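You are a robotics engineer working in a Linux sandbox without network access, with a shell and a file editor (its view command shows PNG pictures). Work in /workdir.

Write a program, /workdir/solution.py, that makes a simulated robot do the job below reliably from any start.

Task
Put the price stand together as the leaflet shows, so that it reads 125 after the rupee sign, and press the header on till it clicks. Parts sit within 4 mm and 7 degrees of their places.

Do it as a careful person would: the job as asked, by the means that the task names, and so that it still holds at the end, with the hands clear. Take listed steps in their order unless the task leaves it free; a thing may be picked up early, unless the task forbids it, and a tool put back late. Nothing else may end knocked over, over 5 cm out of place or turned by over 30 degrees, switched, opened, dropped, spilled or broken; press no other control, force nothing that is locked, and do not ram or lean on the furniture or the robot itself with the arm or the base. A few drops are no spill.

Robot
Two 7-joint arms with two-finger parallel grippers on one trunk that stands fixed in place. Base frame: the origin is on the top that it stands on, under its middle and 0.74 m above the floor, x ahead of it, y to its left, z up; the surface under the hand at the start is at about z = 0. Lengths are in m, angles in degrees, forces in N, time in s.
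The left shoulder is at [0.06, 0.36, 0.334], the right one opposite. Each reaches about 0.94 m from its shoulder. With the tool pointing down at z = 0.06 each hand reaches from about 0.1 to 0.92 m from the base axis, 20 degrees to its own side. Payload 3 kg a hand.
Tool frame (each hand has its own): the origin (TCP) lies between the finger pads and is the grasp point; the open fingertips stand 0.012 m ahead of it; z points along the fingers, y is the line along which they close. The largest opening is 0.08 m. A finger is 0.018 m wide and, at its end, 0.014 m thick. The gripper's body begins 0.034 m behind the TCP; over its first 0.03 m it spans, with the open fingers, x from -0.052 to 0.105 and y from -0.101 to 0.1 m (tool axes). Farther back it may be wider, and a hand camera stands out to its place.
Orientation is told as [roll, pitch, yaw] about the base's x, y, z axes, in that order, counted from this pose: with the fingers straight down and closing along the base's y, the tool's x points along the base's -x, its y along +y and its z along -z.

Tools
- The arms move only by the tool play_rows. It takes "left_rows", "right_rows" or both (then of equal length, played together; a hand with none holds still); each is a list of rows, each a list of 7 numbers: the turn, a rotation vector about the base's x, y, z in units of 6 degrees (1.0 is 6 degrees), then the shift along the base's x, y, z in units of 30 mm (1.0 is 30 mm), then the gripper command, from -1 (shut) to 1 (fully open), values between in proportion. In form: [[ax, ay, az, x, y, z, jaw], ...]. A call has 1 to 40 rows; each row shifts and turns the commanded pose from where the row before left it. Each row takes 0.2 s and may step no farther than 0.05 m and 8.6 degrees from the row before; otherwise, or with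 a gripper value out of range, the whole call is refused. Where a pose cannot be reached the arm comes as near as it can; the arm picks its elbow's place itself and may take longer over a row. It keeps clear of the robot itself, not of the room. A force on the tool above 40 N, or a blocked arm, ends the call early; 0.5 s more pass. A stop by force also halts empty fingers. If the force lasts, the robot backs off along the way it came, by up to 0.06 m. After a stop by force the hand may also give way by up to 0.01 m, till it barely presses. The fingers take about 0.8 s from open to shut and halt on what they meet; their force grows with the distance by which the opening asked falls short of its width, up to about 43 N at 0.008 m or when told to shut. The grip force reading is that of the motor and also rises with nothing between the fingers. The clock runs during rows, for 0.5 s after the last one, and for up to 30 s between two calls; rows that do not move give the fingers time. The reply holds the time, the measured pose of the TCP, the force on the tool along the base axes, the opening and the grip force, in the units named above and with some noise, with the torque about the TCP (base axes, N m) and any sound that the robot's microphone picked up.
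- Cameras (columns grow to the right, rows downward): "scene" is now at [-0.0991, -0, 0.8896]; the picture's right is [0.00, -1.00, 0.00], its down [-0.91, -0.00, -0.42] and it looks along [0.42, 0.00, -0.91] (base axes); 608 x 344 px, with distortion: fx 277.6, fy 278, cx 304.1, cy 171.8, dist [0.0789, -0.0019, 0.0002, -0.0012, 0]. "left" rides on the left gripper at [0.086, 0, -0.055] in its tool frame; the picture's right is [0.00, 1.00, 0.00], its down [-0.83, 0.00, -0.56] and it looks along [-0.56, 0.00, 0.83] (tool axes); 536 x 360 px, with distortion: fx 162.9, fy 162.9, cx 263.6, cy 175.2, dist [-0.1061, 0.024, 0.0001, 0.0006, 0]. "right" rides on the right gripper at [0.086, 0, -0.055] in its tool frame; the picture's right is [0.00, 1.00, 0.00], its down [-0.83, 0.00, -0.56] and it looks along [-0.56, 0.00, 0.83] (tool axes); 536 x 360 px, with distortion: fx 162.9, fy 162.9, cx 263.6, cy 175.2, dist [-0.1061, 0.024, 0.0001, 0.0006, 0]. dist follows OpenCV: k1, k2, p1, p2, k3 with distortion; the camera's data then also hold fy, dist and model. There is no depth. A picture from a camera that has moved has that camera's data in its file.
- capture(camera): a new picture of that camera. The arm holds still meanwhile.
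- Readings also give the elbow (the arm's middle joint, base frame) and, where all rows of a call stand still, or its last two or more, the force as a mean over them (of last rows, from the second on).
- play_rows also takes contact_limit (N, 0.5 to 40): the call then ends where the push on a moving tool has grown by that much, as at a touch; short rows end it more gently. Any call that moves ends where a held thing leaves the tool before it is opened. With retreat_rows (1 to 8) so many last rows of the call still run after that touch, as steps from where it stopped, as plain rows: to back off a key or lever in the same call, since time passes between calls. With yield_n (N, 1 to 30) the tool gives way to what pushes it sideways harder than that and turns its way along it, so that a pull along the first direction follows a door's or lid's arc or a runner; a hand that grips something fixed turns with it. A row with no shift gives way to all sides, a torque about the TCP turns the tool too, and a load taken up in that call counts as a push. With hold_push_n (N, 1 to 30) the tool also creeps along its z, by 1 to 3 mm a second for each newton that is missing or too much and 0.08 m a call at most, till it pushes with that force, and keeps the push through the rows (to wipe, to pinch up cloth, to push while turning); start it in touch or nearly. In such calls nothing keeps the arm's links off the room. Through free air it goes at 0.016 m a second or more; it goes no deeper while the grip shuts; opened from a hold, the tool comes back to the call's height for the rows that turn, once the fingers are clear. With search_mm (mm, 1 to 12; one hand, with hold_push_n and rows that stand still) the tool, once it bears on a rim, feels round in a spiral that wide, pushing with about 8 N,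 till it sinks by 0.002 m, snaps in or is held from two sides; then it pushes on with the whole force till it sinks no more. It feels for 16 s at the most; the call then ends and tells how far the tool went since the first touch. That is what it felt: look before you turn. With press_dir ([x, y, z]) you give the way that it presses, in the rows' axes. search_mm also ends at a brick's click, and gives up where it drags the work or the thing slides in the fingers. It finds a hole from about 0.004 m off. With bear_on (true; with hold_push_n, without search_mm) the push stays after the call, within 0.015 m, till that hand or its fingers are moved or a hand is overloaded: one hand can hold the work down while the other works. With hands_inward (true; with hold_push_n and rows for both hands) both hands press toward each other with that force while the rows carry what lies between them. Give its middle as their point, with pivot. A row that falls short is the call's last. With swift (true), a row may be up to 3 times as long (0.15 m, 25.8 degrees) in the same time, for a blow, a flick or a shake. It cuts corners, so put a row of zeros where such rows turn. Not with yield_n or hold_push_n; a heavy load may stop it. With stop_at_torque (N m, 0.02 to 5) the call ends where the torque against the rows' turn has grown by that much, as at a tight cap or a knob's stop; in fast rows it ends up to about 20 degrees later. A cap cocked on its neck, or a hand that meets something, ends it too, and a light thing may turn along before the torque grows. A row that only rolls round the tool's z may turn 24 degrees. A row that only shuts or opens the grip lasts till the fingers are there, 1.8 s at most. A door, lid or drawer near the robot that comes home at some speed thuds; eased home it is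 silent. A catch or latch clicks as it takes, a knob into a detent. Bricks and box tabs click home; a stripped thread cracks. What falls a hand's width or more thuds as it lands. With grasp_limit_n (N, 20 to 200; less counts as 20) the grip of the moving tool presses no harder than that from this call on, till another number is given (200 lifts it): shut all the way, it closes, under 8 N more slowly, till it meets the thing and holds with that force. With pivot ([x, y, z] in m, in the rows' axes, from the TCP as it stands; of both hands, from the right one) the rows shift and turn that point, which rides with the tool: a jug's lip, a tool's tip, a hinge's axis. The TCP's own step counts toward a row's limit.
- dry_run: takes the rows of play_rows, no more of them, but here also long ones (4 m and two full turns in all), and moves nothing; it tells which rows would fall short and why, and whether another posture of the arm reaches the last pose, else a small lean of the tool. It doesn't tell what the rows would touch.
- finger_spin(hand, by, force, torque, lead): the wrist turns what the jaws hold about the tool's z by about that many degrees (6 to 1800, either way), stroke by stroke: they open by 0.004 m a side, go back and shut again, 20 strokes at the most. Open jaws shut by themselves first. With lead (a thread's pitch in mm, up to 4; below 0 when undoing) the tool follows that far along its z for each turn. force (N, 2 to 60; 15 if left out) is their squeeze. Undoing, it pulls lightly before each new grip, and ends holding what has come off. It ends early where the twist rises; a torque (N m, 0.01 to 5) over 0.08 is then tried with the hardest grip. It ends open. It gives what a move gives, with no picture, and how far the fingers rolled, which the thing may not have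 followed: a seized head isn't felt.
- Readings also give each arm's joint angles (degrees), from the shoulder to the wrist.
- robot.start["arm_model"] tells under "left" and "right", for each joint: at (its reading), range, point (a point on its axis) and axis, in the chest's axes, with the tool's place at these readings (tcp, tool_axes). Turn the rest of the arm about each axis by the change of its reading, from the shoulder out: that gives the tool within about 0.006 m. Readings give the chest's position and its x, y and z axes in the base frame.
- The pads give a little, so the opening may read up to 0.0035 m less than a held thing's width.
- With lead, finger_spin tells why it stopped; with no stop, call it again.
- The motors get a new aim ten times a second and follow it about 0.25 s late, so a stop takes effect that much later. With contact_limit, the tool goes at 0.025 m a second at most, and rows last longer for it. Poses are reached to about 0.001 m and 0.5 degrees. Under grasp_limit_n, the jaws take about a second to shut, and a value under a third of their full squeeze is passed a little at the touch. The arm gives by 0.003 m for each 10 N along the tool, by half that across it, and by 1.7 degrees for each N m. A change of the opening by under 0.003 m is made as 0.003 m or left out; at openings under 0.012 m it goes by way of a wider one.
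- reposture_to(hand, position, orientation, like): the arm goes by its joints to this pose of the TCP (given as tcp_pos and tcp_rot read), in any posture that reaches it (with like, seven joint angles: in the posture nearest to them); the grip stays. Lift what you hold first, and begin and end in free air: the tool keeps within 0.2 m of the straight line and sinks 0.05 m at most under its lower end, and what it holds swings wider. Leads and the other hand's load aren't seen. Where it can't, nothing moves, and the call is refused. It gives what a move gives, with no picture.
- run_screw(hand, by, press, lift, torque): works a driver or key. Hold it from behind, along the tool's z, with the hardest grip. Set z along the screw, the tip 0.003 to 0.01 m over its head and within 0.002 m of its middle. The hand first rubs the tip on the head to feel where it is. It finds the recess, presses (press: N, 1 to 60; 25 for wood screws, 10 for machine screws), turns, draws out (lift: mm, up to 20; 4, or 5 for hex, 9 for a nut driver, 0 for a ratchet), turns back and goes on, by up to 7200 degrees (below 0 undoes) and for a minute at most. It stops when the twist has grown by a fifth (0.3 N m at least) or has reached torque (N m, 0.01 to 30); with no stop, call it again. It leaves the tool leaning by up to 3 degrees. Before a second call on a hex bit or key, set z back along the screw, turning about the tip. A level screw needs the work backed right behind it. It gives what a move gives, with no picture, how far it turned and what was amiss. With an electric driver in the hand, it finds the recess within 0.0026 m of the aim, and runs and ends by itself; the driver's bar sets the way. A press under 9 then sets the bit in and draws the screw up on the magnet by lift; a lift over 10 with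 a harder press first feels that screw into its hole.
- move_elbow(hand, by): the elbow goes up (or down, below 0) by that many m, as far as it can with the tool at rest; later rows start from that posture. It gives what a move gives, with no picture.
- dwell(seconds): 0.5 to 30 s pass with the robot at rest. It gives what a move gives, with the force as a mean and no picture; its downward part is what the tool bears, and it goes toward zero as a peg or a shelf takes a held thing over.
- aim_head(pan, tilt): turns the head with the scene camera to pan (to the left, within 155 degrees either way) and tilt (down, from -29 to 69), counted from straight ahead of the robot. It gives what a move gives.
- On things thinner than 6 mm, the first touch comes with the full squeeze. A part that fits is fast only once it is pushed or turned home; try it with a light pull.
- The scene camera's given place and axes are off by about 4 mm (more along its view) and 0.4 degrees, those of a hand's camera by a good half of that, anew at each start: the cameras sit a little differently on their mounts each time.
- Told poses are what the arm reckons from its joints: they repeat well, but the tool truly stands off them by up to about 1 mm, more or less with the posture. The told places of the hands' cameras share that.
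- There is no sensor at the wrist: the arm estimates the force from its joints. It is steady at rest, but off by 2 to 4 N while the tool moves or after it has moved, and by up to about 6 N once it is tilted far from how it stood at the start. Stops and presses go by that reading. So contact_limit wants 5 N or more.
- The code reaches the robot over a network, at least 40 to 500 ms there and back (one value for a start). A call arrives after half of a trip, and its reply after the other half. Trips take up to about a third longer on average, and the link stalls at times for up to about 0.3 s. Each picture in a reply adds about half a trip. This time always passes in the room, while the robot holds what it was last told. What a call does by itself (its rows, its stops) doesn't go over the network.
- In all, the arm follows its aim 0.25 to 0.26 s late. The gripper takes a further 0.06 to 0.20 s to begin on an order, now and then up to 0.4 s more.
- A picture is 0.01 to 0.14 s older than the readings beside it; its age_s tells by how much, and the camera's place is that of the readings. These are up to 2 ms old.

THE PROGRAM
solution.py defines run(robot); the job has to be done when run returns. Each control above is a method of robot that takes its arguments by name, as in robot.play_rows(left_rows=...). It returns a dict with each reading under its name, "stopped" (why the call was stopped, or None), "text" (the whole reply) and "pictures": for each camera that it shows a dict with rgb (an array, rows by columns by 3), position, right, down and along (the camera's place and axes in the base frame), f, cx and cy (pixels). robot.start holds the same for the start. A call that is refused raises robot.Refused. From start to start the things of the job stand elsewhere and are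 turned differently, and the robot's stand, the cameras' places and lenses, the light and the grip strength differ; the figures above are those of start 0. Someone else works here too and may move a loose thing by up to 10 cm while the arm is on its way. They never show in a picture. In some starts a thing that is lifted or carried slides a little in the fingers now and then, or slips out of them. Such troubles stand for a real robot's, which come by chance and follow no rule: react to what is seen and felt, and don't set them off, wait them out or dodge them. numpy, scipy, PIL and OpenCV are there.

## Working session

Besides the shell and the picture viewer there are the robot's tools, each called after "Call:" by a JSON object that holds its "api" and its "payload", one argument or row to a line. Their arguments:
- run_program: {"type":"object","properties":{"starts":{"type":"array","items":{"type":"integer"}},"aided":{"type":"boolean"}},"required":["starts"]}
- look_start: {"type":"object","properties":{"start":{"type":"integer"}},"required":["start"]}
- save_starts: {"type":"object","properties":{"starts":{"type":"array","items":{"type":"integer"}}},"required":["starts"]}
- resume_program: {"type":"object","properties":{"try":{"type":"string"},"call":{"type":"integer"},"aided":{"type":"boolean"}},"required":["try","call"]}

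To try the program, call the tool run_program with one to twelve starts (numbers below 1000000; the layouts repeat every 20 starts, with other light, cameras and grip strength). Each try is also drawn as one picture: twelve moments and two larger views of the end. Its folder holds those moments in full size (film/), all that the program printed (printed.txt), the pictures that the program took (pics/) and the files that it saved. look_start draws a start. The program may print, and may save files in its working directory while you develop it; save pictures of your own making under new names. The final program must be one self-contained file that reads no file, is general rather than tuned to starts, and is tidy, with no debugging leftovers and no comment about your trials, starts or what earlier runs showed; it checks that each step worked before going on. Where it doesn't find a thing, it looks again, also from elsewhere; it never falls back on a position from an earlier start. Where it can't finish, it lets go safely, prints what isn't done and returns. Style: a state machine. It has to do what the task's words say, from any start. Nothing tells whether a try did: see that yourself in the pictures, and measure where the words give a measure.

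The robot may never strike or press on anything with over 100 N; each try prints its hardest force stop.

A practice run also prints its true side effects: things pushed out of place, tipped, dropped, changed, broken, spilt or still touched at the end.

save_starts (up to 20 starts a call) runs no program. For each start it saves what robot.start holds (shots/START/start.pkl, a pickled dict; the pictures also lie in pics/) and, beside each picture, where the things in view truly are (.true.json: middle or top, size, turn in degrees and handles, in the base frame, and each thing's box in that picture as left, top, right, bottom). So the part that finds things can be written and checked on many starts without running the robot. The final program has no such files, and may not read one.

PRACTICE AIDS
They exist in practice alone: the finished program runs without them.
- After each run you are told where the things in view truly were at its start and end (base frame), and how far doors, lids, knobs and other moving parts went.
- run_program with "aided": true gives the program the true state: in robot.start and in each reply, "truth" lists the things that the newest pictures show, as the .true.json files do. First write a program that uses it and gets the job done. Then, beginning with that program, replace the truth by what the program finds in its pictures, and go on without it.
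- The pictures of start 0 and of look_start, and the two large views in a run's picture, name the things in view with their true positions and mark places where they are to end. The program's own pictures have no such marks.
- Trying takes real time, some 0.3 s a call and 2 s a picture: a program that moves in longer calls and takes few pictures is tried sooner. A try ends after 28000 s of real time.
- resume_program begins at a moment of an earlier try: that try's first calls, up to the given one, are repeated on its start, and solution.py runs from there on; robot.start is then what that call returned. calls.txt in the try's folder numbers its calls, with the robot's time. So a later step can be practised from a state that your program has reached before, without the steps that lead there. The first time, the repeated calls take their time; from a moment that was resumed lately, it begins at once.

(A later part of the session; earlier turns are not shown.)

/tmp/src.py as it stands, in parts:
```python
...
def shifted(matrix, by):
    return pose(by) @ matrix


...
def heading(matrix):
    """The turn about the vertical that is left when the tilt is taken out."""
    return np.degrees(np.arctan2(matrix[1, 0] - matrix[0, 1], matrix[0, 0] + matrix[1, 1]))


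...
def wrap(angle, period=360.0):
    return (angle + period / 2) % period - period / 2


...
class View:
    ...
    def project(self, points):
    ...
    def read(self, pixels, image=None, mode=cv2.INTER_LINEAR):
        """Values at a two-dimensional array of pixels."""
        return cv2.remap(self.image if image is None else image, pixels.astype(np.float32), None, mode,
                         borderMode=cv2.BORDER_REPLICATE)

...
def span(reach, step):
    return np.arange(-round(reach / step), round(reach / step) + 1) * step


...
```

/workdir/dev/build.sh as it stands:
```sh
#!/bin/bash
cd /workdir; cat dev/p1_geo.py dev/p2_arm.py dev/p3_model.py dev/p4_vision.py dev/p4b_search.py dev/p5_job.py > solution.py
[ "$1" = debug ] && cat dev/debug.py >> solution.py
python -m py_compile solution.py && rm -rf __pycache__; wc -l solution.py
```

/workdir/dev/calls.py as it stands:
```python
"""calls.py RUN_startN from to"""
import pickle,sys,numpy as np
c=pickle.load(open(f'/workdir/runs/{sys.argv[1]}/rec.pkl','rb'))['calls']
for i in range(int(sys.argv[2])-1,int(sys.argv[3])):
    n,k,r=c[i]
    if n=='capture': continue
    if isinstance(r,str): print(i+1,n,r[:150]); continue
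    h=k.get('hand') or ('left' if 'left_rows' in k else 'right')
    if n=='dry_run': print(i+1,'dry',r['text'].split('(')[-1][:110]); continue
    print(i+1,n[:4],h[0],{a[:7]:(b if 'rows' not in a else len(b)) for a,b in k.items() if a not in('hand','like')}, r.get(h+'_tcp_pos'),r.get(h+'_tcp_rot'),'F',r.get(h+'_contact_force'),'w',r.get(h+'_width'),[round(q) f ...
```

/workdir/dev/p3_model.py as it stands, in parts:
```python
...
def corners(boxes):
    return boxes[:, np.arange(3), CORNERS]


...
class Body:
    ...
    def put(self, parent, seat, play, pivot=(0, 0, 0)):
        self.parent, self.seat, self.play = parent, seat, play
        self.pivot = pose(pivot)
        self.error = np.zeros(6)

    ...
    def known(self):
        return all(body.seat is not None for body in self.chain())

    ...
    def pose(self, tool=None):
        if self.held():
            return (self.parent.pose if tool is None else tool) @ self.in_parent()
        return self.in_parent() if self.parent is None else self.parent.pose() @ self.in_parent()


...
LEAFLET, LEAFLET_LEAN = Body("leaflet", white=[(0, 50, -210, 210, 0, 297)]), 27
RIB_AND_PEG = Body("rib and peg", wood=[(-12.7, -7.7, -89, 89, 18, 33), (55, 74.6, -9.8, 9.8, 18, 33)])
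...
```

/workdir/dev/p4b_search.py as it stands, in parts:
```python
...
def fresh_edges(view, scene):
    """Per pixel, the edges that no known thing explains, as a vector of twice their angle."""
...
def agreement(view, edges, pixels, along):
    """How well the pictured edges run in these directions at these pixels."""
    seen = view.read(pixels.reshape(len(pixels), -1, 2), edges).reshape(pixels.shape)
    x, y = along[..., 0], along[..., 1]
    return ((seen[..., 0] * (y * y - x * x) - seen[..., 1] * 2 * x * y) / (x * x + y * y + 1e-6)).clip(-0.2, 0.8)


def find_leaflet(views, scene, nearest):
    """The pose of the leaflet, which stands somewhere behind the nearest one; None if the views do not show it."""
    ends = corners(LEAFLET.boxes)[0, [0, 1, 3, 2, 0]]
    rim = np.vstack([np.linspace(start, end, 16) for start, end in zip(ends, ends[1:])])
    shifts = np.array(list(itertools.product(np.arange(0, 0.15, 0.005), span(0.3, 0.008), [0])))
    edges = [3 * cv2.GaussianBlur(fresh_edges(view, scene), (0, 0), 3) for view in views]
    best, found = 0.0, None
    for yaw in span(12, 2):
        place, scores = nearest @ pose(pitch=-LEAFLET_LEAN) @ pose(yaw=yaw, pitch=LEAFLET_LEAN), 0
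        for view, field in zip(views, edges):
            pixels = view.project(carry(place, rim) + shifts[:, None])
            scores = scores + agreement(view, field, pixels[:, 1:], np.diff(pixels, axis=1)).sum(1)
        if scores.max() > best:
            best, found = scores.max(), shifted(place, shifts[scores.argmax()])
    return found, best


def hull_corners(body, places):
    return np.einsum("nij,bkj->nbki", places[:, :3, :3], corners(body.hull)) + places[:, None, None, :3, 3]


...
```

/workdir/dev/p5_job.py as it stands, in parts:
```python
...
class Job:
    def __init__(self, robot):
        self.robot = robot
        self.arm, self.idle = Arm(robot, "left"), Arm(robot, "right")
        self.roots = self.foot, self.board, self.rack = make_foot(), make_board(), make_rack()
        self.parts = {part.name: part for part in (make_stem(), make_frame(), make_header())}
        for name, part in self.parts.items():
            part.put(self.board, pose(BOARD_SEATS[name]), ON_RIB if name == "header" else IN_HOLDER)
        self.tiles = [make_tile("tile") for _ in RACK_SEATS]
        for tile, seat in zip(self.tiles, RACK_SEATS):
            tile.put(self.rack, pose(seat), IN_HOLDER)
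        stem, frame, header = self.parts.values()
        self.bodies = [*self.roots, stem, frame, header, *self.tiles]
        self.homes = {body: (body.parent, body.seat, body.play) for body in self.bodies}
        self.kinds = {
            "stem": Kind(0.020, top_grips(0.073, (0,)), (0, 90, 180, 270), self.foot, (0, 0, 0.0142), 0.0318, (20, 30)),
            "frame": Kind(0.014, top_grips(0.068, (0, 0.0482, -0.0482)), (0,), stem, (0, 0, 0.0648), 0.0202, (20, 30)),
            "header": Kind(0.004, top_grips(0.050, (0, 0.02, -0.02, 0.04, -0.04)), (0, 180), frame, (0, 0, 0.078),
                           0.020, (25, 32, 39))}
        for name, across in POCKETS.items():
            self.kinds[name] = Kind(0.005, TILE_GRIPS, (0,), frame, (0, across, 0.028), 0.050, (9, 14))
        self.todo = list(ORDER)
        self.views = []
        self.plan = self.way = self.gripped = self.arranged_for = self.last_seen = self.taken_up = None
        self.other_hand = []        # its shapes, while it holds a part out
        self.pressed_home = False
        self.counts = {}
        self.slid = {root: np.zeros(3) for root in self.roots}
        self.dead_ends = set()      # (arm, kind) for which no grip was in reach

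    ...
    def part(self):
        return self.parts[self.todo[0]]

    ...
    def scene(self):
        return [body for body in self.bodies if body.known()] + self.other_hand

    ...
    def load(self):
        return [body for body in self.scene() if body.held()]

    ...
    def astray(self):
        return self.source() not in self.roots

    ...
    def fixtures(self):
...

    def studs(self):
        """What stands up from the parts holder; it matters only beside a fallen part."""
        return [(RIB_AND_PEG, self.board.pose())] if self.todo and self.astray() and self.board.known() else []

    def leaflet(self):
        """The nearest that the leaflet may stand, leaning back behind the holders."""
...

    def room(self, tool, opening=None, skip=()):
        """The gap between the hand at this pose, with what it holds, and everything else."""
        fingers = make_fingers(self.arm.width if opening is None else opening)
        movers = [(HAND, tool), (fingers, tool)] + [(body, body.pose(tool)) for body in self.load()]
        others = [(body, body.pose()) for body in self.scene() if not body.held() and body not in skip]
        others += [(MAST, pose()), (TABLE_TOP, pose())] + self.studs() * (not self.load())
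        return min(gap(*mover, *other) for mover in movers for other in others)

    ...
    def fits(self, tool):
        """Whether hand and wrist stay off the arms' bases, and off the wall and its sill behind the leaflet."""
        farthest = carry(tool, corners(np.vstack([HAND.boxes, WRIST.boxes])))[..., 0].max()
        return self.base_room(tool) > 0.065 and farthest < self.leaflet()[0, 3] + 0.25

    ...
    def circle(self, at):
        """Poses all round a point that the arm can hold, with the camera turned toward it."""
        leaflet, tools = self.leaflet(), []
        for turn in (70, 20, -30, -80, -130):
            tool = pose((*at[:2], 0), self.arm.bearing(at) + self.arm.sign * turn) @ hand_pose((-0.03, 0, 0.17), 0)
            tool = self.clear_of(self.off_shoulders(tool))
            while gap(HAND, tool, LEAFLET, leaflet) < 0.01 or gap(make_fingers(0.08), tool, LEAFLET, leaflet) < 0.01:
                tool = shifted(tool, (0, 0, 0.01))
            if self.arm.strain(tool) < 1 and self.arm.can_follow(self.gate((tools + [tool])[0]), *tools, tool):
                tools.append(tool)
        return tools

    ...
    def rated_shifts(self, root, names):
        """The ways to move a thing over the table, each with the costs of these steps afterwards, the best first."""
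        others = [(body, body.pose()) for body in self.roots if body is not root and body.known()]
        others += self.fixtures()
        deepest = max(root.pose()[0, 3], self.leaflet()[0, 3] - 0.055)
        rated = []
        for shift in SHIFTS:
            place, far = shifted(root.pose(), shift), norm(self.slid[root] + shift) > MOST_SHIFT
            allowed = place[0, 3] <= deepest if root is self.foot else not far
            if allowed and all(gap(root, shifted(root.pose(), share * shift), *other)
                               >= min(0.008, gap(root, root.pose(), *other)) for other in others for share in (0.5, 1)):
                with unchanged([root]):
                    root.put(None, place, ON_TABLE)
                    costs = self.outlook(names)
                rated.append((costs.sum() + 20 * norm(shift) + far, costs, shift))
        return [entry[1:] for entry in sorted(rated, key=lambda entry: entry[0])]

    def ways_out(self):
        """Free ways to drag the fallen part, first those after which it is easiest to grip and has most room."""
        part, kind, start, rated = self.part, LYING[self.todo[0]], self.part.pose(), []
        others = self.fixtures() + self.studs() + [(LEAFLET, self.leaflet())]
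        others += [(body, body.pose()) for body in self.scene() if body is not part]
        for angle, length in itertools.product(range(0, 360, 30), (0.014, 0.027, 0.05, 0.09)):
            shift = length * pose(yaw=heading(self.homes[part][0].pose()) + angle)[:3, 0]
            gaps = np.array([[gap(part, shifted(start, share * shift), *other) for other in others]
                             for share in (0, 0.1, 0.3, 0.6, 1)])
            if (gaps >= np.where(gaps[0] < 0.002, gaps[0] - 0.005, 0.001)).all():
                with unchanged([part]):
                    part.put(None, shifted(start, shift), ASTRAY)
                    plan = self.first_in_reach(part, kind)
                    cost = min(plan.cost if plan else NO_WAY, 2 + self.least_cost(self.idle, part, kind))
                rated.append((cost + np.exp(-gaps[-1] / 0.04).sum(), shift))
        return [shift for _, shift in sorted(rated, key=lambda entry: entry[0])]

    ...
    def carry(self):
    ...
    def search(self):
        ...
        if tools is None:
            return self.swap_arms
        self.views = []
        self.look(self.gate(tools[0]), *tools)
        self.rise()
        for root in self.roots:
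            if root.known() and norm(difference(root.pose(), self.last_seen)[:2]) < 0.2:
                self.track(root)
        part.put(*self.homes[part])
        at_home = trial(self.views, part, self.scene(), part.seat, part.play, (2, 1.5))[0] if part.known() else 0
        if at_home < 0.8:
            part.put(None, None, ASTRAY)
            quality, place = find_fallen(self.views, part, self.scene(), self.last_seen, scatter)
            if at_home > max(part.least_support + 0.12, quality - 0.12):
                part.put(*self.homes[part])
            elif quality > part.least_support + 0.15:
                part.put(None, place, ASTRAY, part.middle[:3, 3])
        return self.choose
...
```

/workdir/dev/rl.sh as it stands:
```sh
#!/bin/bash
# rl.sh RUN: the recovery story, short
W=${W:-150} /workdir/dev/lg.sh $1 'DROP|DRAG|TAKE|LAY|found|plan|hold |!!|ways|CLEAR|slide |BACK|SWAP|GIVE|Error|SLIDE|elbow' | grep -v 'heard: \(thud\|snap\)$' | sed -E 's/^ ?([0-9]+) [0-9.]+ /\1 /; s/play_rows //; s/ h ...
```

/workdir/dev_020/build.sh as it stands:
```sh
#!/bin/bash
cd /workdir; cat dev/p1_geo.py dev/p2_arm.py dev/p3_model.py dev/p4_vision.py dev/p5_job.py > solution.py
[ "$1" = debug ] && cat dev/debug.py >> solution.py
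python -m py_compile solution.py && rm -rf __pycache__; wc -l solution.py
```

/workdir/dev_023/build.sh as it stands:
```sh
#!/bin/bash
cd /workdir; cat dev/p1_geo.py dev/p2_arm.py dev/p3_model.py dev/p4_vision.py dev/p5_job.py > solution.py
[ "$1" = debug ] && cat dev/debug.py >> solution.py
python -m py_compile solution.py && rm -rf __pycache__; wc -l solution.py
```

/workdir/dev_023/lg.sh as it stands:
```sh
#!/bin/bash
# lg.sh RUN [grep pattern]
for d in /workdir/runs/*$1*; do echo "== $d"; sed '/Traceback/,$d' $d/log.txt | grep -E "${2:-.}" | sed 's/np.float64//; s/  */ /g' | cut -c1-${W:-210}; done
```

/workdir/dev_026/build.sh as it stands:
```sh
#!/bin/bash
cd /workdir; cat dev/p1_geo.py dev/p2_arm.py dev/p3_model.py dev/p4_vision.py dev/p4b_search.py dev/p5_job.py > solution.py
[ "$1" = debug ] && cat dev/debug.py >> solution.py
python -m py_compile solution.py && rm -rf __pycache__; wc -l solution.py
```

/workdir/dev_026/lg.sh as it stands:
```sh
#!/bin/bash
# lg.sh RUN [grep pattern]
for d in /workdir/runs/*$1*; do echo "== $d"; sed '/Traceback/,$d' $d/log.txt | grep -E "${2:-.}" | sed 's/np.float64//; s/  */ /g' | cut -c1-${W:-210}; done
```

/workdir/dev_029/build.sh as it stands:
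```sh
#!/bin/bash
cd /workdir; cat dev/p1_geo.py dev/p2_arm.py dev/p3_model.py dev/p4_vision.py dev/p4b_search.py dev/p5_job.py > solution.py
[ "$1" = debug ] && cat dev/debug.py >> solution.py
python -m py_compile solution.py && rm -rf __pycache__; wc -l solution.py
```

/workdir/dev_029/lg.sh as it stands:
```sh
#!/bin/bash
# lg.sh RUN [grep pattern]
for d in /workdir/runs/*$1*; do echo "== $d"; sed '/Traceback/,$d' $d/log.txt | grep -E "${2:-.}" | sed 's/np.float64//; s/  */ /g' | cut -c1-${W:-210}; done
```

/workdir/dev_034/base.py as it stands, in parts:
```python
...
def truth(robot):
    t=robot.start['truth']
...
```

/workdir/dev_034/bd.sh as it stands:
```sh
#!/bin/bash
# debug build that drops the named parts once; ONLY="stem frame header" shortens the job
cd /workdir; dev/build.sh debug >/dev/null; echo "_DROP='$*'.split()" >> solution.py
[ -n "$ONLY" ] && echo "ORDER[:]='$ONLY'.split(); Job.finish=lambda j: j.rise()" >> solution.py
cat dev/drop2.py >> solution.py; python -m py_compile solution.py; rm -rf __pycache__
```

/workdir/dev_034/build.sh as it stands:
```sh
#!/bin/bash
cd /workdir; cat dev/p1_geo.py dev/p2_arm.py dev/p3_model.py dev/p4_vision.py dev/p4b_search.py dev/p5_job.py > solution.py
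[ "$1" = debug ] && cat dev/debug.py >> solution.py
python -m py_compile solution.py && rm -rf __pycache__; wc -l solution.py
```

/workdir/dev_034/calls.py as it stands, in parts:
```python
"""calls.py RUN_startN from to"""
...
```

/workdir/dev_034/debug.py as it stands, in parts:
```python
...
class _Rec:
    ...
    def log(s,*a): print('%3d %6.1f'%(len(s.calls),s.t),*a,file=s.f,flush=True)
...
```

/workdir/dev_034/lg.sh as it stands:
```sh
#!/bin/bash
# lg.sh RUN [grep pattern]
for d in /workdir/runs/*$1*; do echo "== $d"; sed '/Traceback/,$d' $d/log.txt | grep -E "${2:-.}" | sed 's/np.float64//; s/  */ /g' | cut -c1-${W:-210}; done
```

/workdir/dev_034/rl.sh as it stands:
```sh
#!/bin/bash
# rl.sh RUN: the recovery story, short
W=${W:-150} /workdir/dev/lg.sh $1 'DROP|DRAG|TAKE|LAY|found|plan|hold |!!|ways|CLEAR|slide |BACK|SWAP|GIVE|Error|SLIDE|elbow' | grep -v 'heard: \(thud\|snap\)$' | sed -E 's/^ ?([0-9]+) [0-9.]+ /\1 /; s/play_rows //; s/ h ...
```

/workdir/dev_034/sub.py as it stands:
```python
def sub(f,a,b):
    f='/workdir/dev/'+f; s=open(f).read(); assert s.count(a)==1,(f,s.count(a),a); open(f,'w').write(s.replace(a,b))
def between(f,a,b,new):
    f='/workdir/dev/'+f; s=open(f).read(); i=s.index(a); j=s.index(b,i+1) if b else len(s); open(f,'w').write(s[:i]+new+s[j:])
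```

```bash
cd /workdir; cat > /tmp/e.py <<'EOF'
exec(open('/workdir/dev/sub.py').read())
between('p4b_search.py','def find_leaflet','def hull_corners','''def find_leaflet(views, scene, nearest):
    """The pose of the leaflet, whose lower edge lies beyond this x; None if the views do not show it."""
    ends = corners(LEAFLET.boxes)[0, [0, 1, 3, 2, 0]]
    rim = np.vstack([np.linspace(start, end, 16) for start, end in zip(ends, ends[1:])])
    shifts = np.array(list(itertools.product(nearest + np.arange(0, 0.15, 0.005), span(0.3, 0.008), [0])))
    edges = [3 * cv2.GaussianBlur(fresh_edges(view, scene), (0, 0), 3) for view in views]
    best, found = 8.0 * len(views), None
    for yaw in span(12, 2):
        turn, scores = pose(yaw=yaw, pitch=LEAFLET_LEAN), 0
        for view, field in zip(views, edges):
            pixels = view.project(carry(turn, rim) + shifts[:, None])
            scores = scores + agreement(view, field, pixels[:, 1:], np.diff(pixels, axis=1)).sum(1)
        if scores.max() > best:
            best, found = scores.max(), shifted(turn, shifts[scores.argmax()] - (0.007, 0, 0))
    return found


''')
between('p5_job.py','    def studs(self):','    def room(self','''    def obstacles(self):
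        """What matters only beside a fallen part: the studs on the parts holder, and the leaflet."""
        if not (self.todo and self.astray()) or self.load():
            return []
        return ([(RIB_AND_PEG, self.board.pose())] if self.board.known() else []) + self.leaflet

    def back_line(self):
        """The least x at which the leaflet may stand, behind the foot and the holders."""
        return np.median([root.pose()[0, 3] for root in self.roots if root.known()]) + 0.1

''')
sub('p5_job.py','self.studs() * (not self.load())','self.obstacles()')
sub('p5_job.py','farthest < self.leaflet()[0, 3] + 0.25','farthest < self.back_line() + 0.25')
sub('p5_job.py','leaflet, tools = self.leaflet(), []','leaflet, tools = pose((self.back_line(), at[1], 0), pitch=LEAFLET_LEAN), []')
sub('p5_job.py','self.leaflet()[0, 3] - 0.055','self.back_line() - 0.055')
sub('p5_job.py','''        others = self.fixtures() + self.studs() + [(LEAFLET, self.leaflet())]
        others += [(body, body.pose()) for body in self.scene() if body is not part]
''','''        others = self.fixtures() + self.obstacles() + [(body, body.pose()) for body in self.scene() if body is not part]
''')
sub('p5_job.py','''        self.other_hand = []        # its shapes, while it holds a part out
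''','''        self.other_hand = []        # its shapes, while it holds a part out
        self.leaflet = []           # its shape and pose, once a search has shown it
''')
sub('p5_job.py','''        part.put(*self.homes[part])
        at_home =''','''        leaflet = find_leaflet(self.views, self.scene(), self.back_line())
        if leaflet is not None:
            self.leaflet = [(LEAFLET, leaflet)]
        part.put(*self.homes[part])
        at_home =''')
open('/workdir/dev/debug.py','a').write('''_fl=find_leaflet
def find_leaflet(views,scene,nearest):
    P=_fl(views,scene,nearest); rb=views[0].arm.robot; L=rb.truth.get('price stand leaflet')
    rb.log('  leaflet',None if P is None or not L else (((carry(P@pose(pitch=-27),(0.0965,0,0.133))-L['centre'])*1e3).round(),round(wrap(heading(P)-L['yaw']-90,90))))
    return P
''')
EOF
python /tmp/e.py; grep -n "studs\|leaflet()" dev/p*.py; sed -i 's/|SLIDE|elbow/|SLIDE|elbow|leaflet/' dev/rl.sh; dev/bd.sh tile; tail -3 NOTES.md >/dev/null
```

```text
dev/p5_job.py:156:        """What matters only beside a fallen part: the studs on the parts holder, and the leaflet."""
```

Call:
{"api": "run_program", "payload": {
  "starts": [180,181,183,184,186,189],
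  "aided": true
}}

```text
start 180: the program ran to its end; ended at 592 s after 425 calls; force stops 0; side effects: none; picture: runs/036_start180/film.png
truly, at the start (base frame, m): price stand foot middle [0.293, 0.029, 0.023], turned -23.0 degrees; square stem middle [0.213, 0.269, 0.049], turned -83.0 degrees; price frame middle [0.345, 0.285, 0.057], turned -83.0 degrees; rupee sign tile middle [0.235, -0.211, 0.043], turned -102.0 degrees; figure one tile middle [0.29, -0.289, 0.065], turned -102.0 degrees; figure two tile middle [0.317, -0.163, 0.065], turned -102.0 degrees; figure five tile middle [0.249, -0.149, 0.043], turned -102.0 degrees; offer header middle [0.271, 0.276, 0.053], turned -83.0 degrees; figure three tile middle [0.303, -0.226, 0.065], turned -102.0 degrees; price stand leaflet middle [0.502, 0.031, 0.133], turned -90.0 degrees; tile holder middle [0.269, -0.219, 0.02], turned -102.0 degrees; figure seven tile middle [0.221, -0.274, 0.043], turned -102.0 degrees; parts holder middle [0.281, 0.277, 0.017], turned -83.0 degrees
truly, at the end (base frame, m): price stand foot middle [0.293, 0.029, 0.023], turned -23.0 degrees; square stem middle [0.293, 0.029, 0.057], turned -113.0 degrees; price frame middle [0.293, 0.029, 0.118], turned -113.0 degrees; rupee sign tile middle [0.321, 0.095, 0.142], turned -113.0 degrees; figure one tile middle [0.302, 0.051, 0.142], turned -113.0 degrees; figure two tile middle [0.283, 0.006, 0.142], turned -113.0 degrees; figure five tile middle [0.264, -0.038, 0.142], turned -113.0 degrees; offer header middle [0.293, 0.029, 0.192], turned -113.0 degrees; price stand leaflet middle [0.502, 0.031, 0.133], turned -90.0 degrees; parts holder middle [0.28, 0.277, 0.017], turned -83.0 degrees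; figure three tile middle [0.303, -0.226, 0.065], turned -103.0 degrees; tile holder middle [0.269, -0.218, 0.02], turned -102.0 degrees; figure seven tile middle [0.221, -0.274, 0.043], turned -102.0 degrees
The stand reads: rupee 1 2 5

start 181: the program ran to its end; ended at 642 s after 391 calls; force stops 0; side effects: none; picture: runs/036_start181/film.png
truly, at the start (base frame, m): price stand foot middle [0.28, 0.079, 0.023], turned 134.0 degrees; square stem middle [0.264, 0.323, 0.049], turned -85.0 degrees; price frame middle [0.396, 0.335, 0.057], turned -85.0 degrees; rupee sign tile middle [0.281, -0.16, 0.043], turned -93.0 degrees; figure one tile middle [0.347, -0.228, 0.065], turned -93.0 degrees; figure two tile middle [0.354, -0.1, 0.065], turned -93.0 degrees; figure five tile middle [0.284, -0.096, 0.043], turned -93.0 degrees; offer header middle [0.322, 0.328, 0.053], turned -85.0 degrees; price stand leaflet middle [0.582, 0.102, 0.133], turned -91.0 degrees; parts holder middle [0.332, 0.329, 0.017], turned -85.0 degrees; figure three tile middle [0.351, -0.164, 0.065], turned -93.0 degrees; tile holder middle [0.316, -0.162, 0.02], turned -93.0 degrees; figure seven tile middle [0.277, -0.224, 0.043], turned -93.0 degrees
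truly, at the end (base frame, m): price stand foot middle [0.28, 0.079, 0.023], turned 134.0 degrees; square stem middle [0.28, 0.079, 0.057], turned -136.0 degrees; price frame middle [0.28, 0.079, 0.118], turned -136.0 degrees; rupee sign tile middle [0.332, 0.129, 0.142], turned -137.0 degrees; figure one tile middle [0.298, 0.095, 0.142], turned -136.0 degrees; figure two tile middle [0.264, 0.062, 0.142], turned -136.0 degrees; figure five tile middle [0.229, 0.029, 0.142], turned -136.0 degrees; offer header middle [0.28, 0.079, 0.192], turned -136.0 degrees; parts holder middle [0.333, 0.329, 0.017], turned -85.0 degrees; figure three tile middle [0.351, -0.165, 0.065], turned -93.0 degrees; price stand leaflet middle [0.582, 0.102, 0.133], turned -91.0 degrees; tile holder middle [0.316, -0.163, 0.02], turned -93.0 degrees
The stand reads: rupee 1 2 5

start 183: the program ran to its end; ended at 567 s after 422 calls; force stops 0; side effects: none; picture: runs/036_start183/film.png
truly, at the start (base frame, m): price stand foot middle [0.356, 0.098, 0.023], turned 89.0 degrees; square stem middle [0.266, 0.308, 0.049], turned -95.0 degrees; price frame middle [0.398, 0.297, 0.057], turned -95.0 degrees; rupee sign tile middle [0.281, -0.162, 0.043], turned -93.0 degrees; figure one tile middle [0.347, -0.23, 0.065], turned -93.0 degrees; figure two tile middle [0.355, -0.103, 0.065], turned -93.0 degrees; figure five tile middle [0.285, -0.098, 0.043], turned -93.0 degrees; offer header middle [0.324, 0.303, 0.053], turned -95.0 degrees; price stand leaflet middle [0.587, 0.153, 0.133], turned -81.0 degrees; figure three tile middle [0.351, -0.166, 0.065], turned -93.0 degrees; tile holder middle [0.316, -0.164, 0.02], turned -93.0 degrees; figure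 seven tile middle [0.277, -0.226, 0.043], turned -93.0 degrees; parts holder middle [0.334, 0.303, 0.017], turned -95.0 degrees
truly, at the end (base frame, m): price stand foot middle [0.356, 0.098, 0.023], turned 89.0 degrees; square stem middle [0.356, 0.098, 0.057], turned -91.0 degrees; price frame middle [0.356, 0.098, 0.118], turned -91.0 degrees; rupee sign tile middle [0.357, 0.17, 0.142], turned -90.0 degrees; figure one tile middle [0.357, 0.122, 0.142], turned -91.0 degrees; figure two tile middle [0.356, 0.074, 0.142], turned -90.0 degrees; figure five tile middle [0.356, 0.026, 0.142], turned -91.0 degrees; offer header middle [0.356, 0.098, 0.192], turned -91.0 degrees; parts holder middle [0.333, 0.303, 0.017], turned -95.0 degrees; figure three tile middle [0.351, -0.166, 0.065], turned -93.0 degrees; price stand leaflet middle [0.587, 0.153, 0.133], turned -81.0 degrees; tile holder middle [0.316, -0.164, 0.02], turned -93.0 degrees; figure seven tile middle [0.277, -0.226, 0.043], turned -93.0 degrees
The stand reads: rupee 1 2 5

start 184: the program ran to its end; ended at 594 s after 414 calls; force stops 0; side effects: none; picture: runs/036_start184/film.png
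truly, at the start (base frame, m): price stand foot middle [0.302, 0.027, 0.023], turned -63.0 degrees; square stem middle [0.263, 0.298, 0.049], turned -87.0 degrees; price frame middle [0.396, 0.305, 0.057], turned -87.0 degrees; rupee sign tile middle [0.29, -0.205, 0.043], turned -90.0 degrees; figure one tile middle [0.36, -0.269, 0.065], turned -90.0 degrees; figure two tile middle [0.36, -0.141, 0.065], turned -90.0 degrees; figure five tile middle [0.29, -0.141, 0.043], turned -90.0 degrees; offer header middle [0.321, 0.301, 0.053], turned -87.0 degrees; price stand leaflet middle [0.559, 0.112, 0.133], turned -94.0 degrees; parts holder middle [0.331, 0.302, 0.017], turned -87.0 degrees; figure three tile middle [0.36, -0.205, 0.065], turned -90.0 degrees; figure seven tile middle [0.29, -0.269, 0.043], turned -90.0 degrees; tile holder middle [0.325, -0.205, 0.02], turned -90.0 degrees
truly, at the end (base frame, m): price stand foot middle [0.302, 0.027, 0.023], turned -63.0 degrees; square stem middle [0.302, 0.027, 0.057], turned -62.0 degrees; price frame middle [0.302, 0.027, 0.118], turned -62.0 degrees; rupee sign tile middle [0.268, 0.091, 0.142], turned -62.0 degrees; figure one tile middle [0.29, 0.049, 0.142], turned -62.0 degrees; figure two tile middle [0.313, 0.006, 0.142], turned -62.0 degrees; figure five tile middle [0.336, -0.037, 0.142], turned -62.0 degrees; offer header middle [0.302, 0.027, 0.192], turned -62.0 degrees; figure three tile middle [0.36, -0.205, 0.065], turned -90.0 degrees; tile holder middle [0.325, -0.205, 0.02], turned -90.0 degrees; figure seven tile middle [0.29, -0.269, 0.043], turned -90.0 degrees; price stand leaflet middle [0.559, 0.112, 0.133], turned -94.0 degrees; parts holder middle [0.331, 0.302, 0.017],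 turned -87.0 degrees
The stand reads: rupee 1 2 5

start 186: the program ran to its end; ended at 566 s after 375 calls; force stops 0; side effects: none; picture: runs/036_start186/film.png
truly, at the start (base frame, m): price stand foot middle [0.318, 0.035, 0.023], turned -12.0 degrees; price frame middle [0.348, 0.269, 0.057], turned -85.0 degrees; rupee sign tile middle [0.238, -0.206, 0.043], turned -88.0 degrees; figure one tile middle [0.311, -0.267, 0.065], turned -88.0 degrees; figure two tile middle [0.306, -0.139, 0.065], turned -88.0 degrees; figure five tile middle [0.236, -0.142, 0.043], turned -88.0 degrees; offer header middle [0.274, 0.263, 0.053], turned -85.0 degrees; price stand leaflet middle [0.526, 0.019, 0.133], turned -88.0 degrees; figure three tile middle [0.308, -0.203, 0.065], turned -88.0 degrees; tile holder middle [0.273, -0.204, 0.02], turned -88.0 degrees; figure seven tile middle [0.241, -0.27, 0.043], turned -88.0 degrees; parts holder middle [0.284, 0.264, 0.017], turned -85.0 degrees
truly, at the end (base frame, m): price stand foot middle [0.318, 0.035, 0.023], turned -12.0 degrees; square stem middle [0.318, 0.035, 0.057], turned -102.0 degrees; price frame middle [0.318, 0.035, 0.118], turned -102.0 degrees; rupee sign tile middle [0.332, 0.105, 0.142], turned -102.0 degrees; figure one tile middle [0.322, 0.059, 0.142], turned -102.0 degrees; figure two tile middle [0.312, 0.011, 0.142], turned -101.0 degrees; figure five tile middle [0.302, -0.036, 0.142], turned -102.0 degrees; offer header middle [0.318, 0.035, 0.192], turned -102.0 degrees; price stand leaflet middle [0.526, 0.019, 0.133], turned -88.0 degrees; figure three tile middle [0.308, -0.203, 0.065], turned -88.0 degrees; parts holder middle [0.283, 0.264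, 0.017], turned -86.0 degrees; tile holder middle [0.273, -0.204, 0.02], turned -88.0 degrees; figure seven tile middle [0.24, -0.27, 0.043], turned -88.0 degrees
The stand reads: rupee 1 2 5

start 189: the program ran to its end; ended at 934 s after 652 calls; force stops 1, the hardest at 40 N; side effects: none; picture: runs/036_start189/film.png
truly, at the start (base frame, m): price stand foot middle [0.263, 0.1, 0.023], turned 21.0 degrees; square stem middle [0.258, 0.354, 0.049], turned -94.0 degrees; price frame middle [0.39, 0.345, 0.057], turned -94.0 degrees; rupee sign tile middle [0.295, -0.108, 0.043], turned -86.0 degrees; figure one tile middle [0.369, -0.167, 0.065], turned -86.0 degrees; figure two tile middle [0.361, -0.039, 0.065], turned -86.0 degrees; figure five tile middle [0.291, -0.044, 0.043], turned -86.0 degrees; offer header middle [0.316, 0.35, 0.053], turned -94.0 degrees; price stand leaflet middle [0.583, 0.22, 0.133], turned -84.0 degrees; figure three tile middle [0.365, -0.103, 0.065], turned -86.0 degrees; tile holder middle [0.33, -0.105, 0.02], turned -86.0 degrees; figure seven tile middle [0.3, -0.172, 0.043], turned -86.0 degrees; parts holder middle [0.326, 0.349, 0.017], turned -94.0 degrees
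truly, at the end (base frame, m): price stand foot middle [0.263, 0.1, 0.023], turned 21.0 degrees; square stem middle [0.263, 0.1, 0.057], turned -69.0 degrees; price frame middle [0.263, 0.1, 0.118], turned -68.0 degrees; rupee sign tile middle [0.236, 0.167, 0.142], turned -68.0 degrees; figure one tile middle [0.255, 0.122, 0.142], turned -67.0 degrees; figure two tile middle [0.273, 0.078, 0.142], turned -68.0 degrees; figure five tile middle [0.291, 0.033, 0.142], turned -67.0 degrees; offer header middle [0.263, 0.1, 0.192], turned -67.0 degrees; figure three tile middle [0.377, -0.102, 0.065], turned -86.0 degrees; tile holder middle [0.335, -0.105, 0.02], turned -86.0 degrees; figure seven tile middle [0.305, -0.171, 0.043], turned -86.0 degrees; parts holder middle [0.326, 0.349, 0.017], turned -94.0 degrees; price stand leaflet middle [0.583, 0.22, 0.133], turned -84.0 degrees
The stand reads: rupee 1 2 5
```

```bash
cd /workdir; dev/rl.sh 036 2>&1 | grep -v "plan . [a-z0-9]* c[0-9.]* *0\. *-\?[0-9]*\. [5-7][0-9]\." | grep -v "SWAP\|heard: snap" | cut -c1-200 | head -120
```

```text
== /workdir/runs/036_start180
66 !! {hold_push_n: 10, search_mm: 3, press_dir: 0, 0, -1} STOP the right tool went since the first touch: 0.0, 0.0008, -0.0
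228 DROP 2
248 leaflet (array(-2., 6., -0.), -2)
248 found q0.94  428.3 -257.8 2.  tilt 89 up1 truth (0.43, -0.257, 0.003, 90)
264 plan r 2 c0.7 -12. 0. 22. y0 l90 0>0
264 TAKE_UP 2 r 
274 hold True  0.3 0.1 -0.8 0.2 0.3 0.1 w42.7
281 TAKE_OVER 2 l 
291 hold True  0.5 0.1 -0.5 -0.1 -0.2 0.1 w4.2
== /workdir/runs/036_start181
67 !! {hold_push_n: 10, search_mm: 3, press_dir: 0, 0, -1} STOP the right tool went since the first touch: -0.0006, -0.0003,
177 DROP 1
198 leaflet (array(-6., -1., -0.), -1)
198 found q0.94  309.1 -221.6 37.3 tilt 125 up0 truth (0.309, -0.22, 0.038, 125)
199 plan l 1 c2.7 14. -0. 22. y180 l74 0>0
199 TAKE_UP 1 l 
209 hold True  2.2 0.3 -3.9 -0.1 0.1 -0.1 w43.2
216 TAKE_OVER 1 r 
233 hold True  0.3 -0. 0.1 -0.3 0. 0.3 w4.5
== /workdir/runs/036_start183
48 !! {} STOP stopped in row 5 (right hand): the held thing left the tool; the commanded pose is now the measured one
69 leaflet (array( 5., -4., -0.), -1)
69 found q0.80 265.7 309.3 48.2 tilt 0 up0 truth (0.266, 0.308, 0.049, 0)
89 SLIDE stem  0. 0.1 20. 0. 0. 0.  T-0.8 -0.2 -3.3/0.4/t0
93 SLIDE stem -1.7 0.2 1.7 -0.1 -0.5 -0.  T-1. 0.3 -1.7/0.2/t0
99 SLIDE stem -1.2 -0. 1.5 0. -0.3 -0.  T-1.6 0.5 -1.1/0.2/t0
104 SLIDE stem -1.1 0.4 3.4 -0.2 -0.2 -0.  T-1.9 0.5 -1.3/0.3/t0
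205 DROP 1
244 leaflet (array(-4., 4., -0.), -1)
244 found q0.89  348. -229. 69.1 tilt 13 up0 truth (0.347, -0.229, 0.069, 13)
254 hold True -0.2 0.2 -0.2 0. 0. -0.  w4.3
== /workdir/runs/036_start184
136 DROP rupee
157 leaflet (array(-6., -2., 0.), -2)
157 found q0.95  240.8 -213.4 15.4 tilt 113 up0 truth (0.243, -0.213, 0.015, 110)
158 plan l rupee c1.9 12. -0. 22. y180 l82 0>0
158 TAKE_UP rupee l 
168 hold True  0.5 -0.3 -2.1 0.2 -0. 0.2 w42.8
175 TAKE_OVER rupee r 
192 hold True  0.1 -0.4 0.4 -0. 0.1 0.3 w4.0
256 SLIDE 1  0.1 0. 2.4 -0. 0. -0.  T-0.2 -1. 0.8/0.5/t0
== /workdir/runs/036_start186
156 SLIDE rupee -0.9 0. 4.7 -0.1 -0.5 -0.  T 0.4 -0.6 0.6/-0.5/t0
264 DROP 5
285 leaflet (array(-4., 5., 0.), -2)
285 found q0.92  242.2 -144.5 51.7 tilt 0 up1 truth (0.243, -0.145, 0.052, 0)
297 hold True  0.1 0.3 1.5 0.1 -0. 0.3 w4.2
== /workdir/runs/036_start189
68 !! {hold_push_n: 10, search_mm: 3, press_dir: 0, 0, -1} STOP the right tool went since the first touch: 0.0002, -0.0009, 
127 DROP rupee
148 leaflet (array(-13., -10., 0.), 0)
148 found q0.97 203.9 -92.6 1.5 tilt 89 up0 truth (0.203, -0.093, 0.003, 90)
148 DRAG rupee r 
159 ways -49, 74, -27, 41, -80, 39, -44, 22
170 !! {hold_push_n: 8, press_dir: 0, 0, -1} STOP stopped in row 27 (right hand): the force on the tool passed its limit at 40 N
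173 !! move_elbow {hand: right, by: 0.3} right: row 1
173 elbow r -0.17 -0.37 0.56 -0.06 -0.45 0.63
191 leaflet None
191 found q0.96 172.6 -49.3 1.8 tilt 89 up0 truth (0.172, -0.05, 0.003, 90)
192 plan r rupee c1.3 12. -0. 12. y180 l90 0>0
192 TAKE_UP rupee r 
202 hold True  0. 0.4 -1.2 0.1 -0.2 -0.1 w43.1
209 TAKE_OVER rupee l 
226 hold True -0.2 -0.1 0.4 0.1 0. -0.1 w5.0
422 leaflet (array(-2., 3., 0.), -2)
422 found q0.86  379.6 -167.2 63.6 tilt 12 up1 truth (0.38, -0.166, 0.065, 13)
433 hold True  0. 0.2 -0. -0.1 -0.1 0.1 w5.0
502 leaflet (array(-7., 3., 0.), -2)
502 found q0.87 371.4 -39.8 64.4 tilt 13 up1 truth (0.372, -0.038, 0.065, 13)
513 hold True -0.1 0.3 0.1 -0.1 0.3 -0.1 w4.7
544 !! move_elbow {hand: left, by: 0.3} left: row 1
544 elbow l -0.16 0.3 0.57 -0.05 0.41 0.64
```

```bash
cd /workdir; python dev/calls.py 036_start189 158 175 q; python dev/calls.py 036_start189 192 206 q | cut -c1-150; python - <<'EOF'
import pickle
c=pickle.load(open('/workdir/runs/036_start189/rec.pkl','rb'))['calls']
last={}
for i,(n,k,r) in enumerate(c):
    if n=='capture':
        t=r['truth']
        for x in (t['things'] if isinstance(t,dict) else t):
            if x['name'] in('figure three tile','figure one tile','figure two tile','tile holder'):
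                v=(tuple(x['centre']),x['tilt'])
                if last.get(x['name'])!=v and i<430: print(i+1,x['name'],v)
                last[x['name']]=v
EOF
```

```text
158 dry every row is in reach
159 dry every row is in reach
160 dry every row is in reach
161 play r {'right_r': 4} [0.2039, -0.0919, 0.2987] [0.0, 0.2, 149.9] F [1.0, 0.8, -0.6] w 0.0601 [22, -54, 38, 161, 32, 70, -116] 
163 play r {'right_r': 5} [0.2196, -0.0669, 0.1309] [0.0, -0.2, 150.0] F [0.5, 1.1, -1.6] w 0.0601 [8, -19, 63, 166, 39, 29, -115] 
165 play r {'right_r': 3} [0.2037, -0.0926, 0.0508] [-0.1, -0.2, 150.0] F [0.0, 0.5, -0.6] w 0.0601 [-25, -37, 110, 163, 86, 35, -146] 
167 play r {'right_r': 1} [0.2033, -0.0929, 0.0505] [-0.1, -0.1, 150.1] F [0.0, 0.7, -1.2] w 0.0 [-25, -37, 110, 163, 86, 35, -146] 
168 play r {'right_r': 5, 'contact': 8} [0.2041, -0.0921, 0.0285] [-0.4, 0.6, 150.0] F [0.8, 1.5, 0.1] w 0.0 [-30, -41, 117, 160, 93, 35, -149] 
169 play r {'right_r': 25, 'contact': 6} [0.2031, -0.0922, 0.0174] [-0.4, 0.5, 150.0] F [-0.1, 0.2, 0.3] w 0.0 [-32, -42, 120, 159, 96, 35, -151] stopped in row 14 (right hand): the force on the tool change
170 play r {'right_r': 36, 'hold_pu': 8, 'press_d': [0, 0, -1]} [0.1728, -0.0447, 0.0176] [-0.1, 0.5, 150.1] F [1.7, -0.7, -0.9] w 0.0 [-37, -35, 128, 155, 86, 27, -140] stopped in row 27 (right hand): the force on the tool passed
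171 play r {'right_r': 4} [0.1724, -0.0446, 0.0574] [-0.1, 0.5, 150.2] F [1.2, 1.6, -1.8] w 0.0 [-27, -28, 115, 159, 72, 26, -130] 
172 play r {'right_r': 8} [0.1722, -0.0452, 0.3002] [-0.2, 0.9, 150.1] F [0.8, 1.7, -1.1] w 0.0797 [19, -55, 48, 156, 39, 72, -112] 
173 move r {'by': 0.3} [0.1718, -0.0446, 0.3001] [-0.1, 0.8, 150.0] F [-0.7, 0.4, -3.5] w 0.0797 [49, -40, 22, 158, 15, 60, -92] 
174 dry every row is in reach
175 dry every row is in reach
192 dry every row is in reach
193 play r {'right_r': 7} [0.1927, -0.0595, 0.3003] [0.0, -0.1, 153.1] F [0.5, 2.5, -0.7] w 0.0698 [33, -44, 32, 158, 24, 64, -107] 
195 play r {'right_r': 5} [0.2067, -0.0331, 0.1336] [0.1, -0.1, 153.4] F [-1.2, 1.3, -0.5] w 0.0698 [22, -11, 48, 163, 19, 26, -101] 
197 play r {'right_r': 3} [0.1936, -0.0601, 0.0483] [-0.2, -0.4, 153.3] F [0.2, 2.0, -1.3] w 0.0698 [28, 12, 26, 164, -43, 7, -56] 
199 play r {'right_r': 1} [0.1935, -0.0602, 0.0482] [-0.1, -0.4, 153.3] F [0.1, 1.9, -1.3] w 0.0558 [28, 12, 26, 164, -43, 7, -56] 
200 play r {'right_r': 7, 'contact': 8} [0.1929, -0.0598, 0.0184] [0.1, 0.0, 153.2] F [-0.3, 0.9, -2.3] w 0.0558 [44, 19, 8, 160, -58, 3, -43] 
201 play r {'right_r': 10, 'contact': 6} [0.1935, -0.0586, 0.0124] [0.1, 0.1, 153.2] F [0.7, 1.7, -1.9] w 0.0558 [46, 20, 6, 159, -60, 2, -41] stopped
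202 play r {'right_r': 1} [0.1931, -0.059, 0.0125] [-0.2, 0.2, 153.2] F [-0.4, 2.2, -2.6] w 0.0431 [48, 20, 4, 159, -62, 2, -39] 
203 play r {'right_r': 6} [0.1935, -0.0591, 0.0375] [-0.2, 0.2, 153.1] F [0.2, 1.3, -0.4] w 0.0431 [37, 14, 17, 162, -50, 6, -50] 
204 play r {'right_r': 8} [0.1926, -0.0594, 0.2993] [-0.1, -0.2, 153.4] F [0.6, -0.5, -0.9] w 0.0431 [32, -45, 32, 158, 25, 64, -108] 
205 play r {'right_r': 6} [0.2137, -0.0111, 0.3805] [-0.2, -0.2, 153.4] F [1.4, -0.7, -0.3] w 0.0431 [28, -38, 32, 142, 20, 73, -105] 
206 play r {'right_r': 25} [0.4013, -0.0414, 0.37] [-108.8, -90.0, -161.3] F [-0.5, 1.2, -1.3] w 0.0431 [28, -18, -6, 155, 105, 74, -140] 
8 figure one tile ((0.369, -0.167, 0.065), 0)
8 figure two tile ((0.361, -0.039, 0.065), 0)
8 figure three tile ((0.365, -0.103, 0.065), 0)
8 tile holder ((0.33, -0.105, 0.02), 0)
137 figure one tile ((0.38, -0.166, 0.065), 13)
137 figure two tile ((0.371, -0.038, 0.065), 13)
137 figure three tile ((0.376, -0.102, 0.065), 13)
137 tile holder ((0.334, -0.105, 0.02), 0)
```

```bash
cd /workdir; python dev/calls.py 036_start189 112 138 q | cut -c1-170; python - <<'EOF'
import pickle
c=pickle.load(open('/workdir/runs/036_start189/rec.pkl','rb'))['calls']
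for i,(n,k,r) in enumerate(c[:140]):
    if n=='capture' and i>112:
        t=r['truth']
        print(i+1,[(x['name'][:9],x['centre'],x['tilt']) for x in (t['things'] if isinstance(t,dict) else t) if x['name'] in('figure three tile','tile holder')])
EOF
sed -n '/^1[12][0-9] /p' runs/036_start189/log.txt | cut -c1-200
```

```text
112 dry every row is in reach
113 play r {'right_r': 6} [0.2957, -0.1086, 0.2999] [0.0, -0.2, 93.7] F [0.1, 0.4, -0.4] w 0.0601 [18, -39, 28, 156, 20, 61, -63] 
115 play r {'right_r': 5} [0.3255, -0.1046, 0.1332] [-0.4, 0.4, 94.3] F [1.1, 0.8, 0.7] w 0.0601 [8, -8, 39, 162, 10, 24, -57] 
117 play r {'right_r': 2} [0.2967, -0.1067, 0.109] [-0.3, -0.1, 94.2] F [1.7, 0.8, -0.3] w 0.0601 [9, -5, 41, 166, 10, 18, -54] 
119 play r {'right_r': 1} [0.2964, -0.1066, 0.1087] [-0.2, -0.1, 94.1] F [1.8, 1.2, -0.8] w 0.0251 [9, -5, 41, 166, 10, 18, -54] 
120 play r {'right_r': 7, 'contact': 8} [0.2964, -0.1076, 0.0737] [-0.3, -0.1, 94.2] F [1.4, 1.9, -0.4] w 0.0251 [7, 6, 35, 165, -18, 11, -35] 
121 play r {'right_r': 1, 'contact': 6} [0.2969, -0.1065, 0.0734] [0.2, 0.2, 94.1] F [0.8, 1.2, -1.3] w 0.0251 [7, 6, 36, 164, -17, 12, -35] 
122 play r {'right_r': 1, 'contact': 6} [0.2959, -0.1072, 0.0761] [0.2, 0.1, 94.2] F [0.4, 1.5, -2.0] w 0.0251 [6, 5, 37, 165, -15, 12, -37] 
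123 play r {'right_r': 1} [0.296, -0.1073, 0.076] [-0.2, -0.1, 94.2] F [1.3, 1.5, -2.7] w 0.0047 [6, 5, 36, 165, -16, 11, -36] 
125 play r {'right_r': 6} [0.2957, -0.1069, 0.1014] [-0.3, -0.1, 94.2] F [1.8, 1.9, -1.5] w 0.0047 [6, -3, 43, 166, 7, 16, -52] 
126 play r {'right_r': 3} [0.3008, -0.1044, 0.1902] [-0.2, -0.1, 94.2] F [0.7, 1.8, -2.1] w 0.0047 [13, -24, 38, 163, 24, 38, -64] 
127 play r {'right_r': 1} [0.3009, -0.1043, 0.1899] [-0.2, -0.1, 94.2] F [0.4, 1.5, -1.7] w 0.0797 [13, -24, 38, 163, 24, 38, -64] 
128 play r {'right_r': 1} [0.3009, -0.1043, 0.1899] [-0.2, -0.1, 94.2] F [0.4, 1.5, -1.8] w 0.0211 [13, -24, 38, 163, 24, 38, -64] 
129 play r {'right_r': 5} [0.3007, -0.1045, 0.2299] [-0.2, -0.1, 94.2] F [1.3, -0.3, -3.3] w 0.0211 [15, -31, 35, 161, 23, 47, -65] 
130 play r {'right_r': 3} [0.301, -0.1044, 0.3006] [-0.3, -0.2, 94.2] F [0.3, -0.6, -2.5] w 0.08 [15, -39, 31, 155, 22, 61, -65] 
131 dry every row is in reach
132 dry every row is in reach
133 dry every row is in reach
134 dry every row is in reach
135 dry every row is in reach
136 play r {'right_r': 17} [0.2742, -0.0925, 0.2998] [0.0, 0.0, -23.7] F [0.6, 1.2, -0.6] w 0.08 [-5, -56, 51, 154, 42, 74, 40] 
138 play r {'right_r': 4} [0.2726, -0.0923, 0.1703] [0.3, 0.4, -22.9] F [2.7, 1.5, 1.1] w 0.08 [-10, -43, 72, 162, 57, 51, 35] 
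114 [('figure th', [0.365, -0.103, 0.065], 0), ('tile hold', [0.33, -0.105, 0.02], 0)]
116 [('figure th', [0.365, -0.103, 0.065], 0), ('tile hold', [0.33, -0.105, 0.02], 0)]
118 [('figure th', [0.365, -0.103, 0.065], 0), ('tile hold', [0.33, -0.105, 0.02], 0)]
124 [('figure th', [0.365, -0.103, 0.065], 0), ('tile hold', [0.33, -0.105, 0.02], 0)]
137 [('figure th', [0.376, -0.102, 0.065], 13), ('tile hold', [0.334, -0.105, 0.02], 0)]
139 [('figure th', [0.376, -0.102, 0.065], 13), ('tile hold', [0.334, -0.105, 0.02], 0)]
110  169.9   track True 2 foot s0.92  T[ 1.2  1.1 -0.8]/0.3/t0 ; frame s0.97 [ 0.1 -0.   0.1 -0.1  0.   0.3] T[ 1.2  0.9 -0.3]/-0.2/t0 ; stem s0.00 [-0.1 -0.1  0.1  0.2 -0.1 -0.8] T[ 1.1  0.9 -0.9]/-0
110  169.9   track True 2 foot s0.92  T[ 1.2  1.1 -0.8]/0.3/t0 ; frame s0.97 [ 0.1 -0.   0.1 -0.1  0.   0.3] T[ 1.2  0.9 -0.3]/-0.2/t0 ; stem s0.00 [-0.1 -0.1  0.1  0.2 -0.1 -0.8] T[ 1.1  0.9 -0.9]/-0
110  169.9   seen check frame 0.97 z 64.8
110  169.9 CHOOSE ['rupee'] r  
112  172.9   plan r rupee c0.2 [ 0.  0. 66.] y90 l0 0>0
112  172.9 PICK ['rupee'] r  
114  175.2   track True 1 tile h s0.91  T[ 1.6  0.4 -1.3]/-0.3/t0 ; rupee s0.71 [ 0.1 -0.  -0.   0.  -0.2  0.5] T[ 1.7  1.1 -0.9]/0.2/t0
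118  178.9   track True 3 tile h s0.93  T[ 1.1  0.4 -0.5]/-0.2/t0 ; rupee s0.83 [ 0.2 -0.1 -0.  -0.  -0.   0.3] T[ 1.3  1.1 -0. ]/0.1/t0
118  178.9   seen look_down rupee 0.80 z 8.0
119  181.1   grip 0.025 0.0251 F [ 1.8  1.2 -0.8]
122  185.1   home_in True [-0.36 -0.24  2.07 -0.14  0.26  0.09] F [ 0.4  1.5 -2. ]
123  186.3   grip 0 0.0047 F [ 1.3  1.5 -2.7]
124  186.3   noted [-0.1  0.1 -0.  -0.1 -0.   0. ] T[ 0.   0.1 -0. ]/0.2/t0 s0.71
127  191.7    !! play_rows {}  heard: thud
127  191.7   grip 0.08 0.0797 F [ 0.4  1.5 -1.7]
127  191.7 DROP rupee
127  191.7 LOST ['rupee'] r  h=15.2 F=[ 0.4  1.5 -1.7] w=79.7 
128  193.2   grip 0.021 0.0211 F [ 0.4  1.5 -1.8]
129  195.0 SEARCH ['rupee'] r  
```

```bash
cd /workdir; rm -rf dev_034; cp -r dev dev_036; awk 'length>120{print FILENAME": "FNR": "$0}' dev/p[1-5]*.py; python -m pyflakes --version 2>&1 | head -1; python -m pycodestyle --version 2>&1 | head -1; dev/build.sh; python - <<'EOF'
import re,ast
s=open('/workdir/solution.py').read()
t=ast.parse(s)
names=set()
for n in ast.walk(t):
    if isinstance(n,(ast.FunctionDef,ast.ClassDef)): names.add(n.name)
    if isinstance(n,ast.Attribute) and isinstance(n.ctx,ast.Store): names.add(n.attr)
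    if isinstance(n,ast.Name) and isinstance(n.ctx,ast.Store): names.add(n.id)
print([n for n in names if len(re.findall(r'\b'+n+r'\b',s))<2])
loads={n.attr for n in ast.walk(t) if isinstance(n,ast.Attribute) and isinstance(n.ctx,ast.Load)}
print({n.attr for n in ast.walk(t) if isinstance(n,ast.Attribute) and isinstance(n.ctx,ast.Store)}-loads)
L=s.split('\n')
for i,l in enumerate(L):
    if l.startswith('# -----'): print(i,repr(L[i-3][-20:]),repr(L[i-2][-20:]),repr(L[i-1]),l[-30:],repr(L[i+1][:20]))
EOF
```

```text
dev/p2_arm.py: 129:         self.note(self.robot.reposture_to(hand=self.side, position=self.station(bearing, radius, height)[:3, 3].tolist(),
dev/p5_job.py: 368:                 if gap(HAND, plan.grip, thing, pose()) > 0.002 and gap(make_fingers(opening), plan.grip, thing, pose()) > 0
dev/p5_job.py: 527:         for handle in sorted(handles, key=lambda part: abs(np.cross(difference(root.pose(), part.pose())[:3], shift)[2])):
dev/p5_job.py: 615:                 return self.survey if any(self.shift_thing(self.foot, shift) for shift in shifts[:3]) else self.swap_arms
python3.13: No module named pyflakes
python3.13: No module named pycodestyle
1846 solution.py
[]
{'body', 'force'}
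19 'DEG = np.pi / 180' '' '' ------- poses (4 x 4 matrices) ''
92 'h * DEG, yaw * DEG])' '' '' --------------------- the arms ''
267 'sign, slant) @ turn)' '' '' --------- the things, as boxes "# A thing's origin i"
441 '_reach).max(2).min()' '' '' ----------------------- seeing ''
754 '    return places' '' '' -- searching for a fallen part ''
901 'ssible(place), place' '' '' ---------------------- the job ''
```

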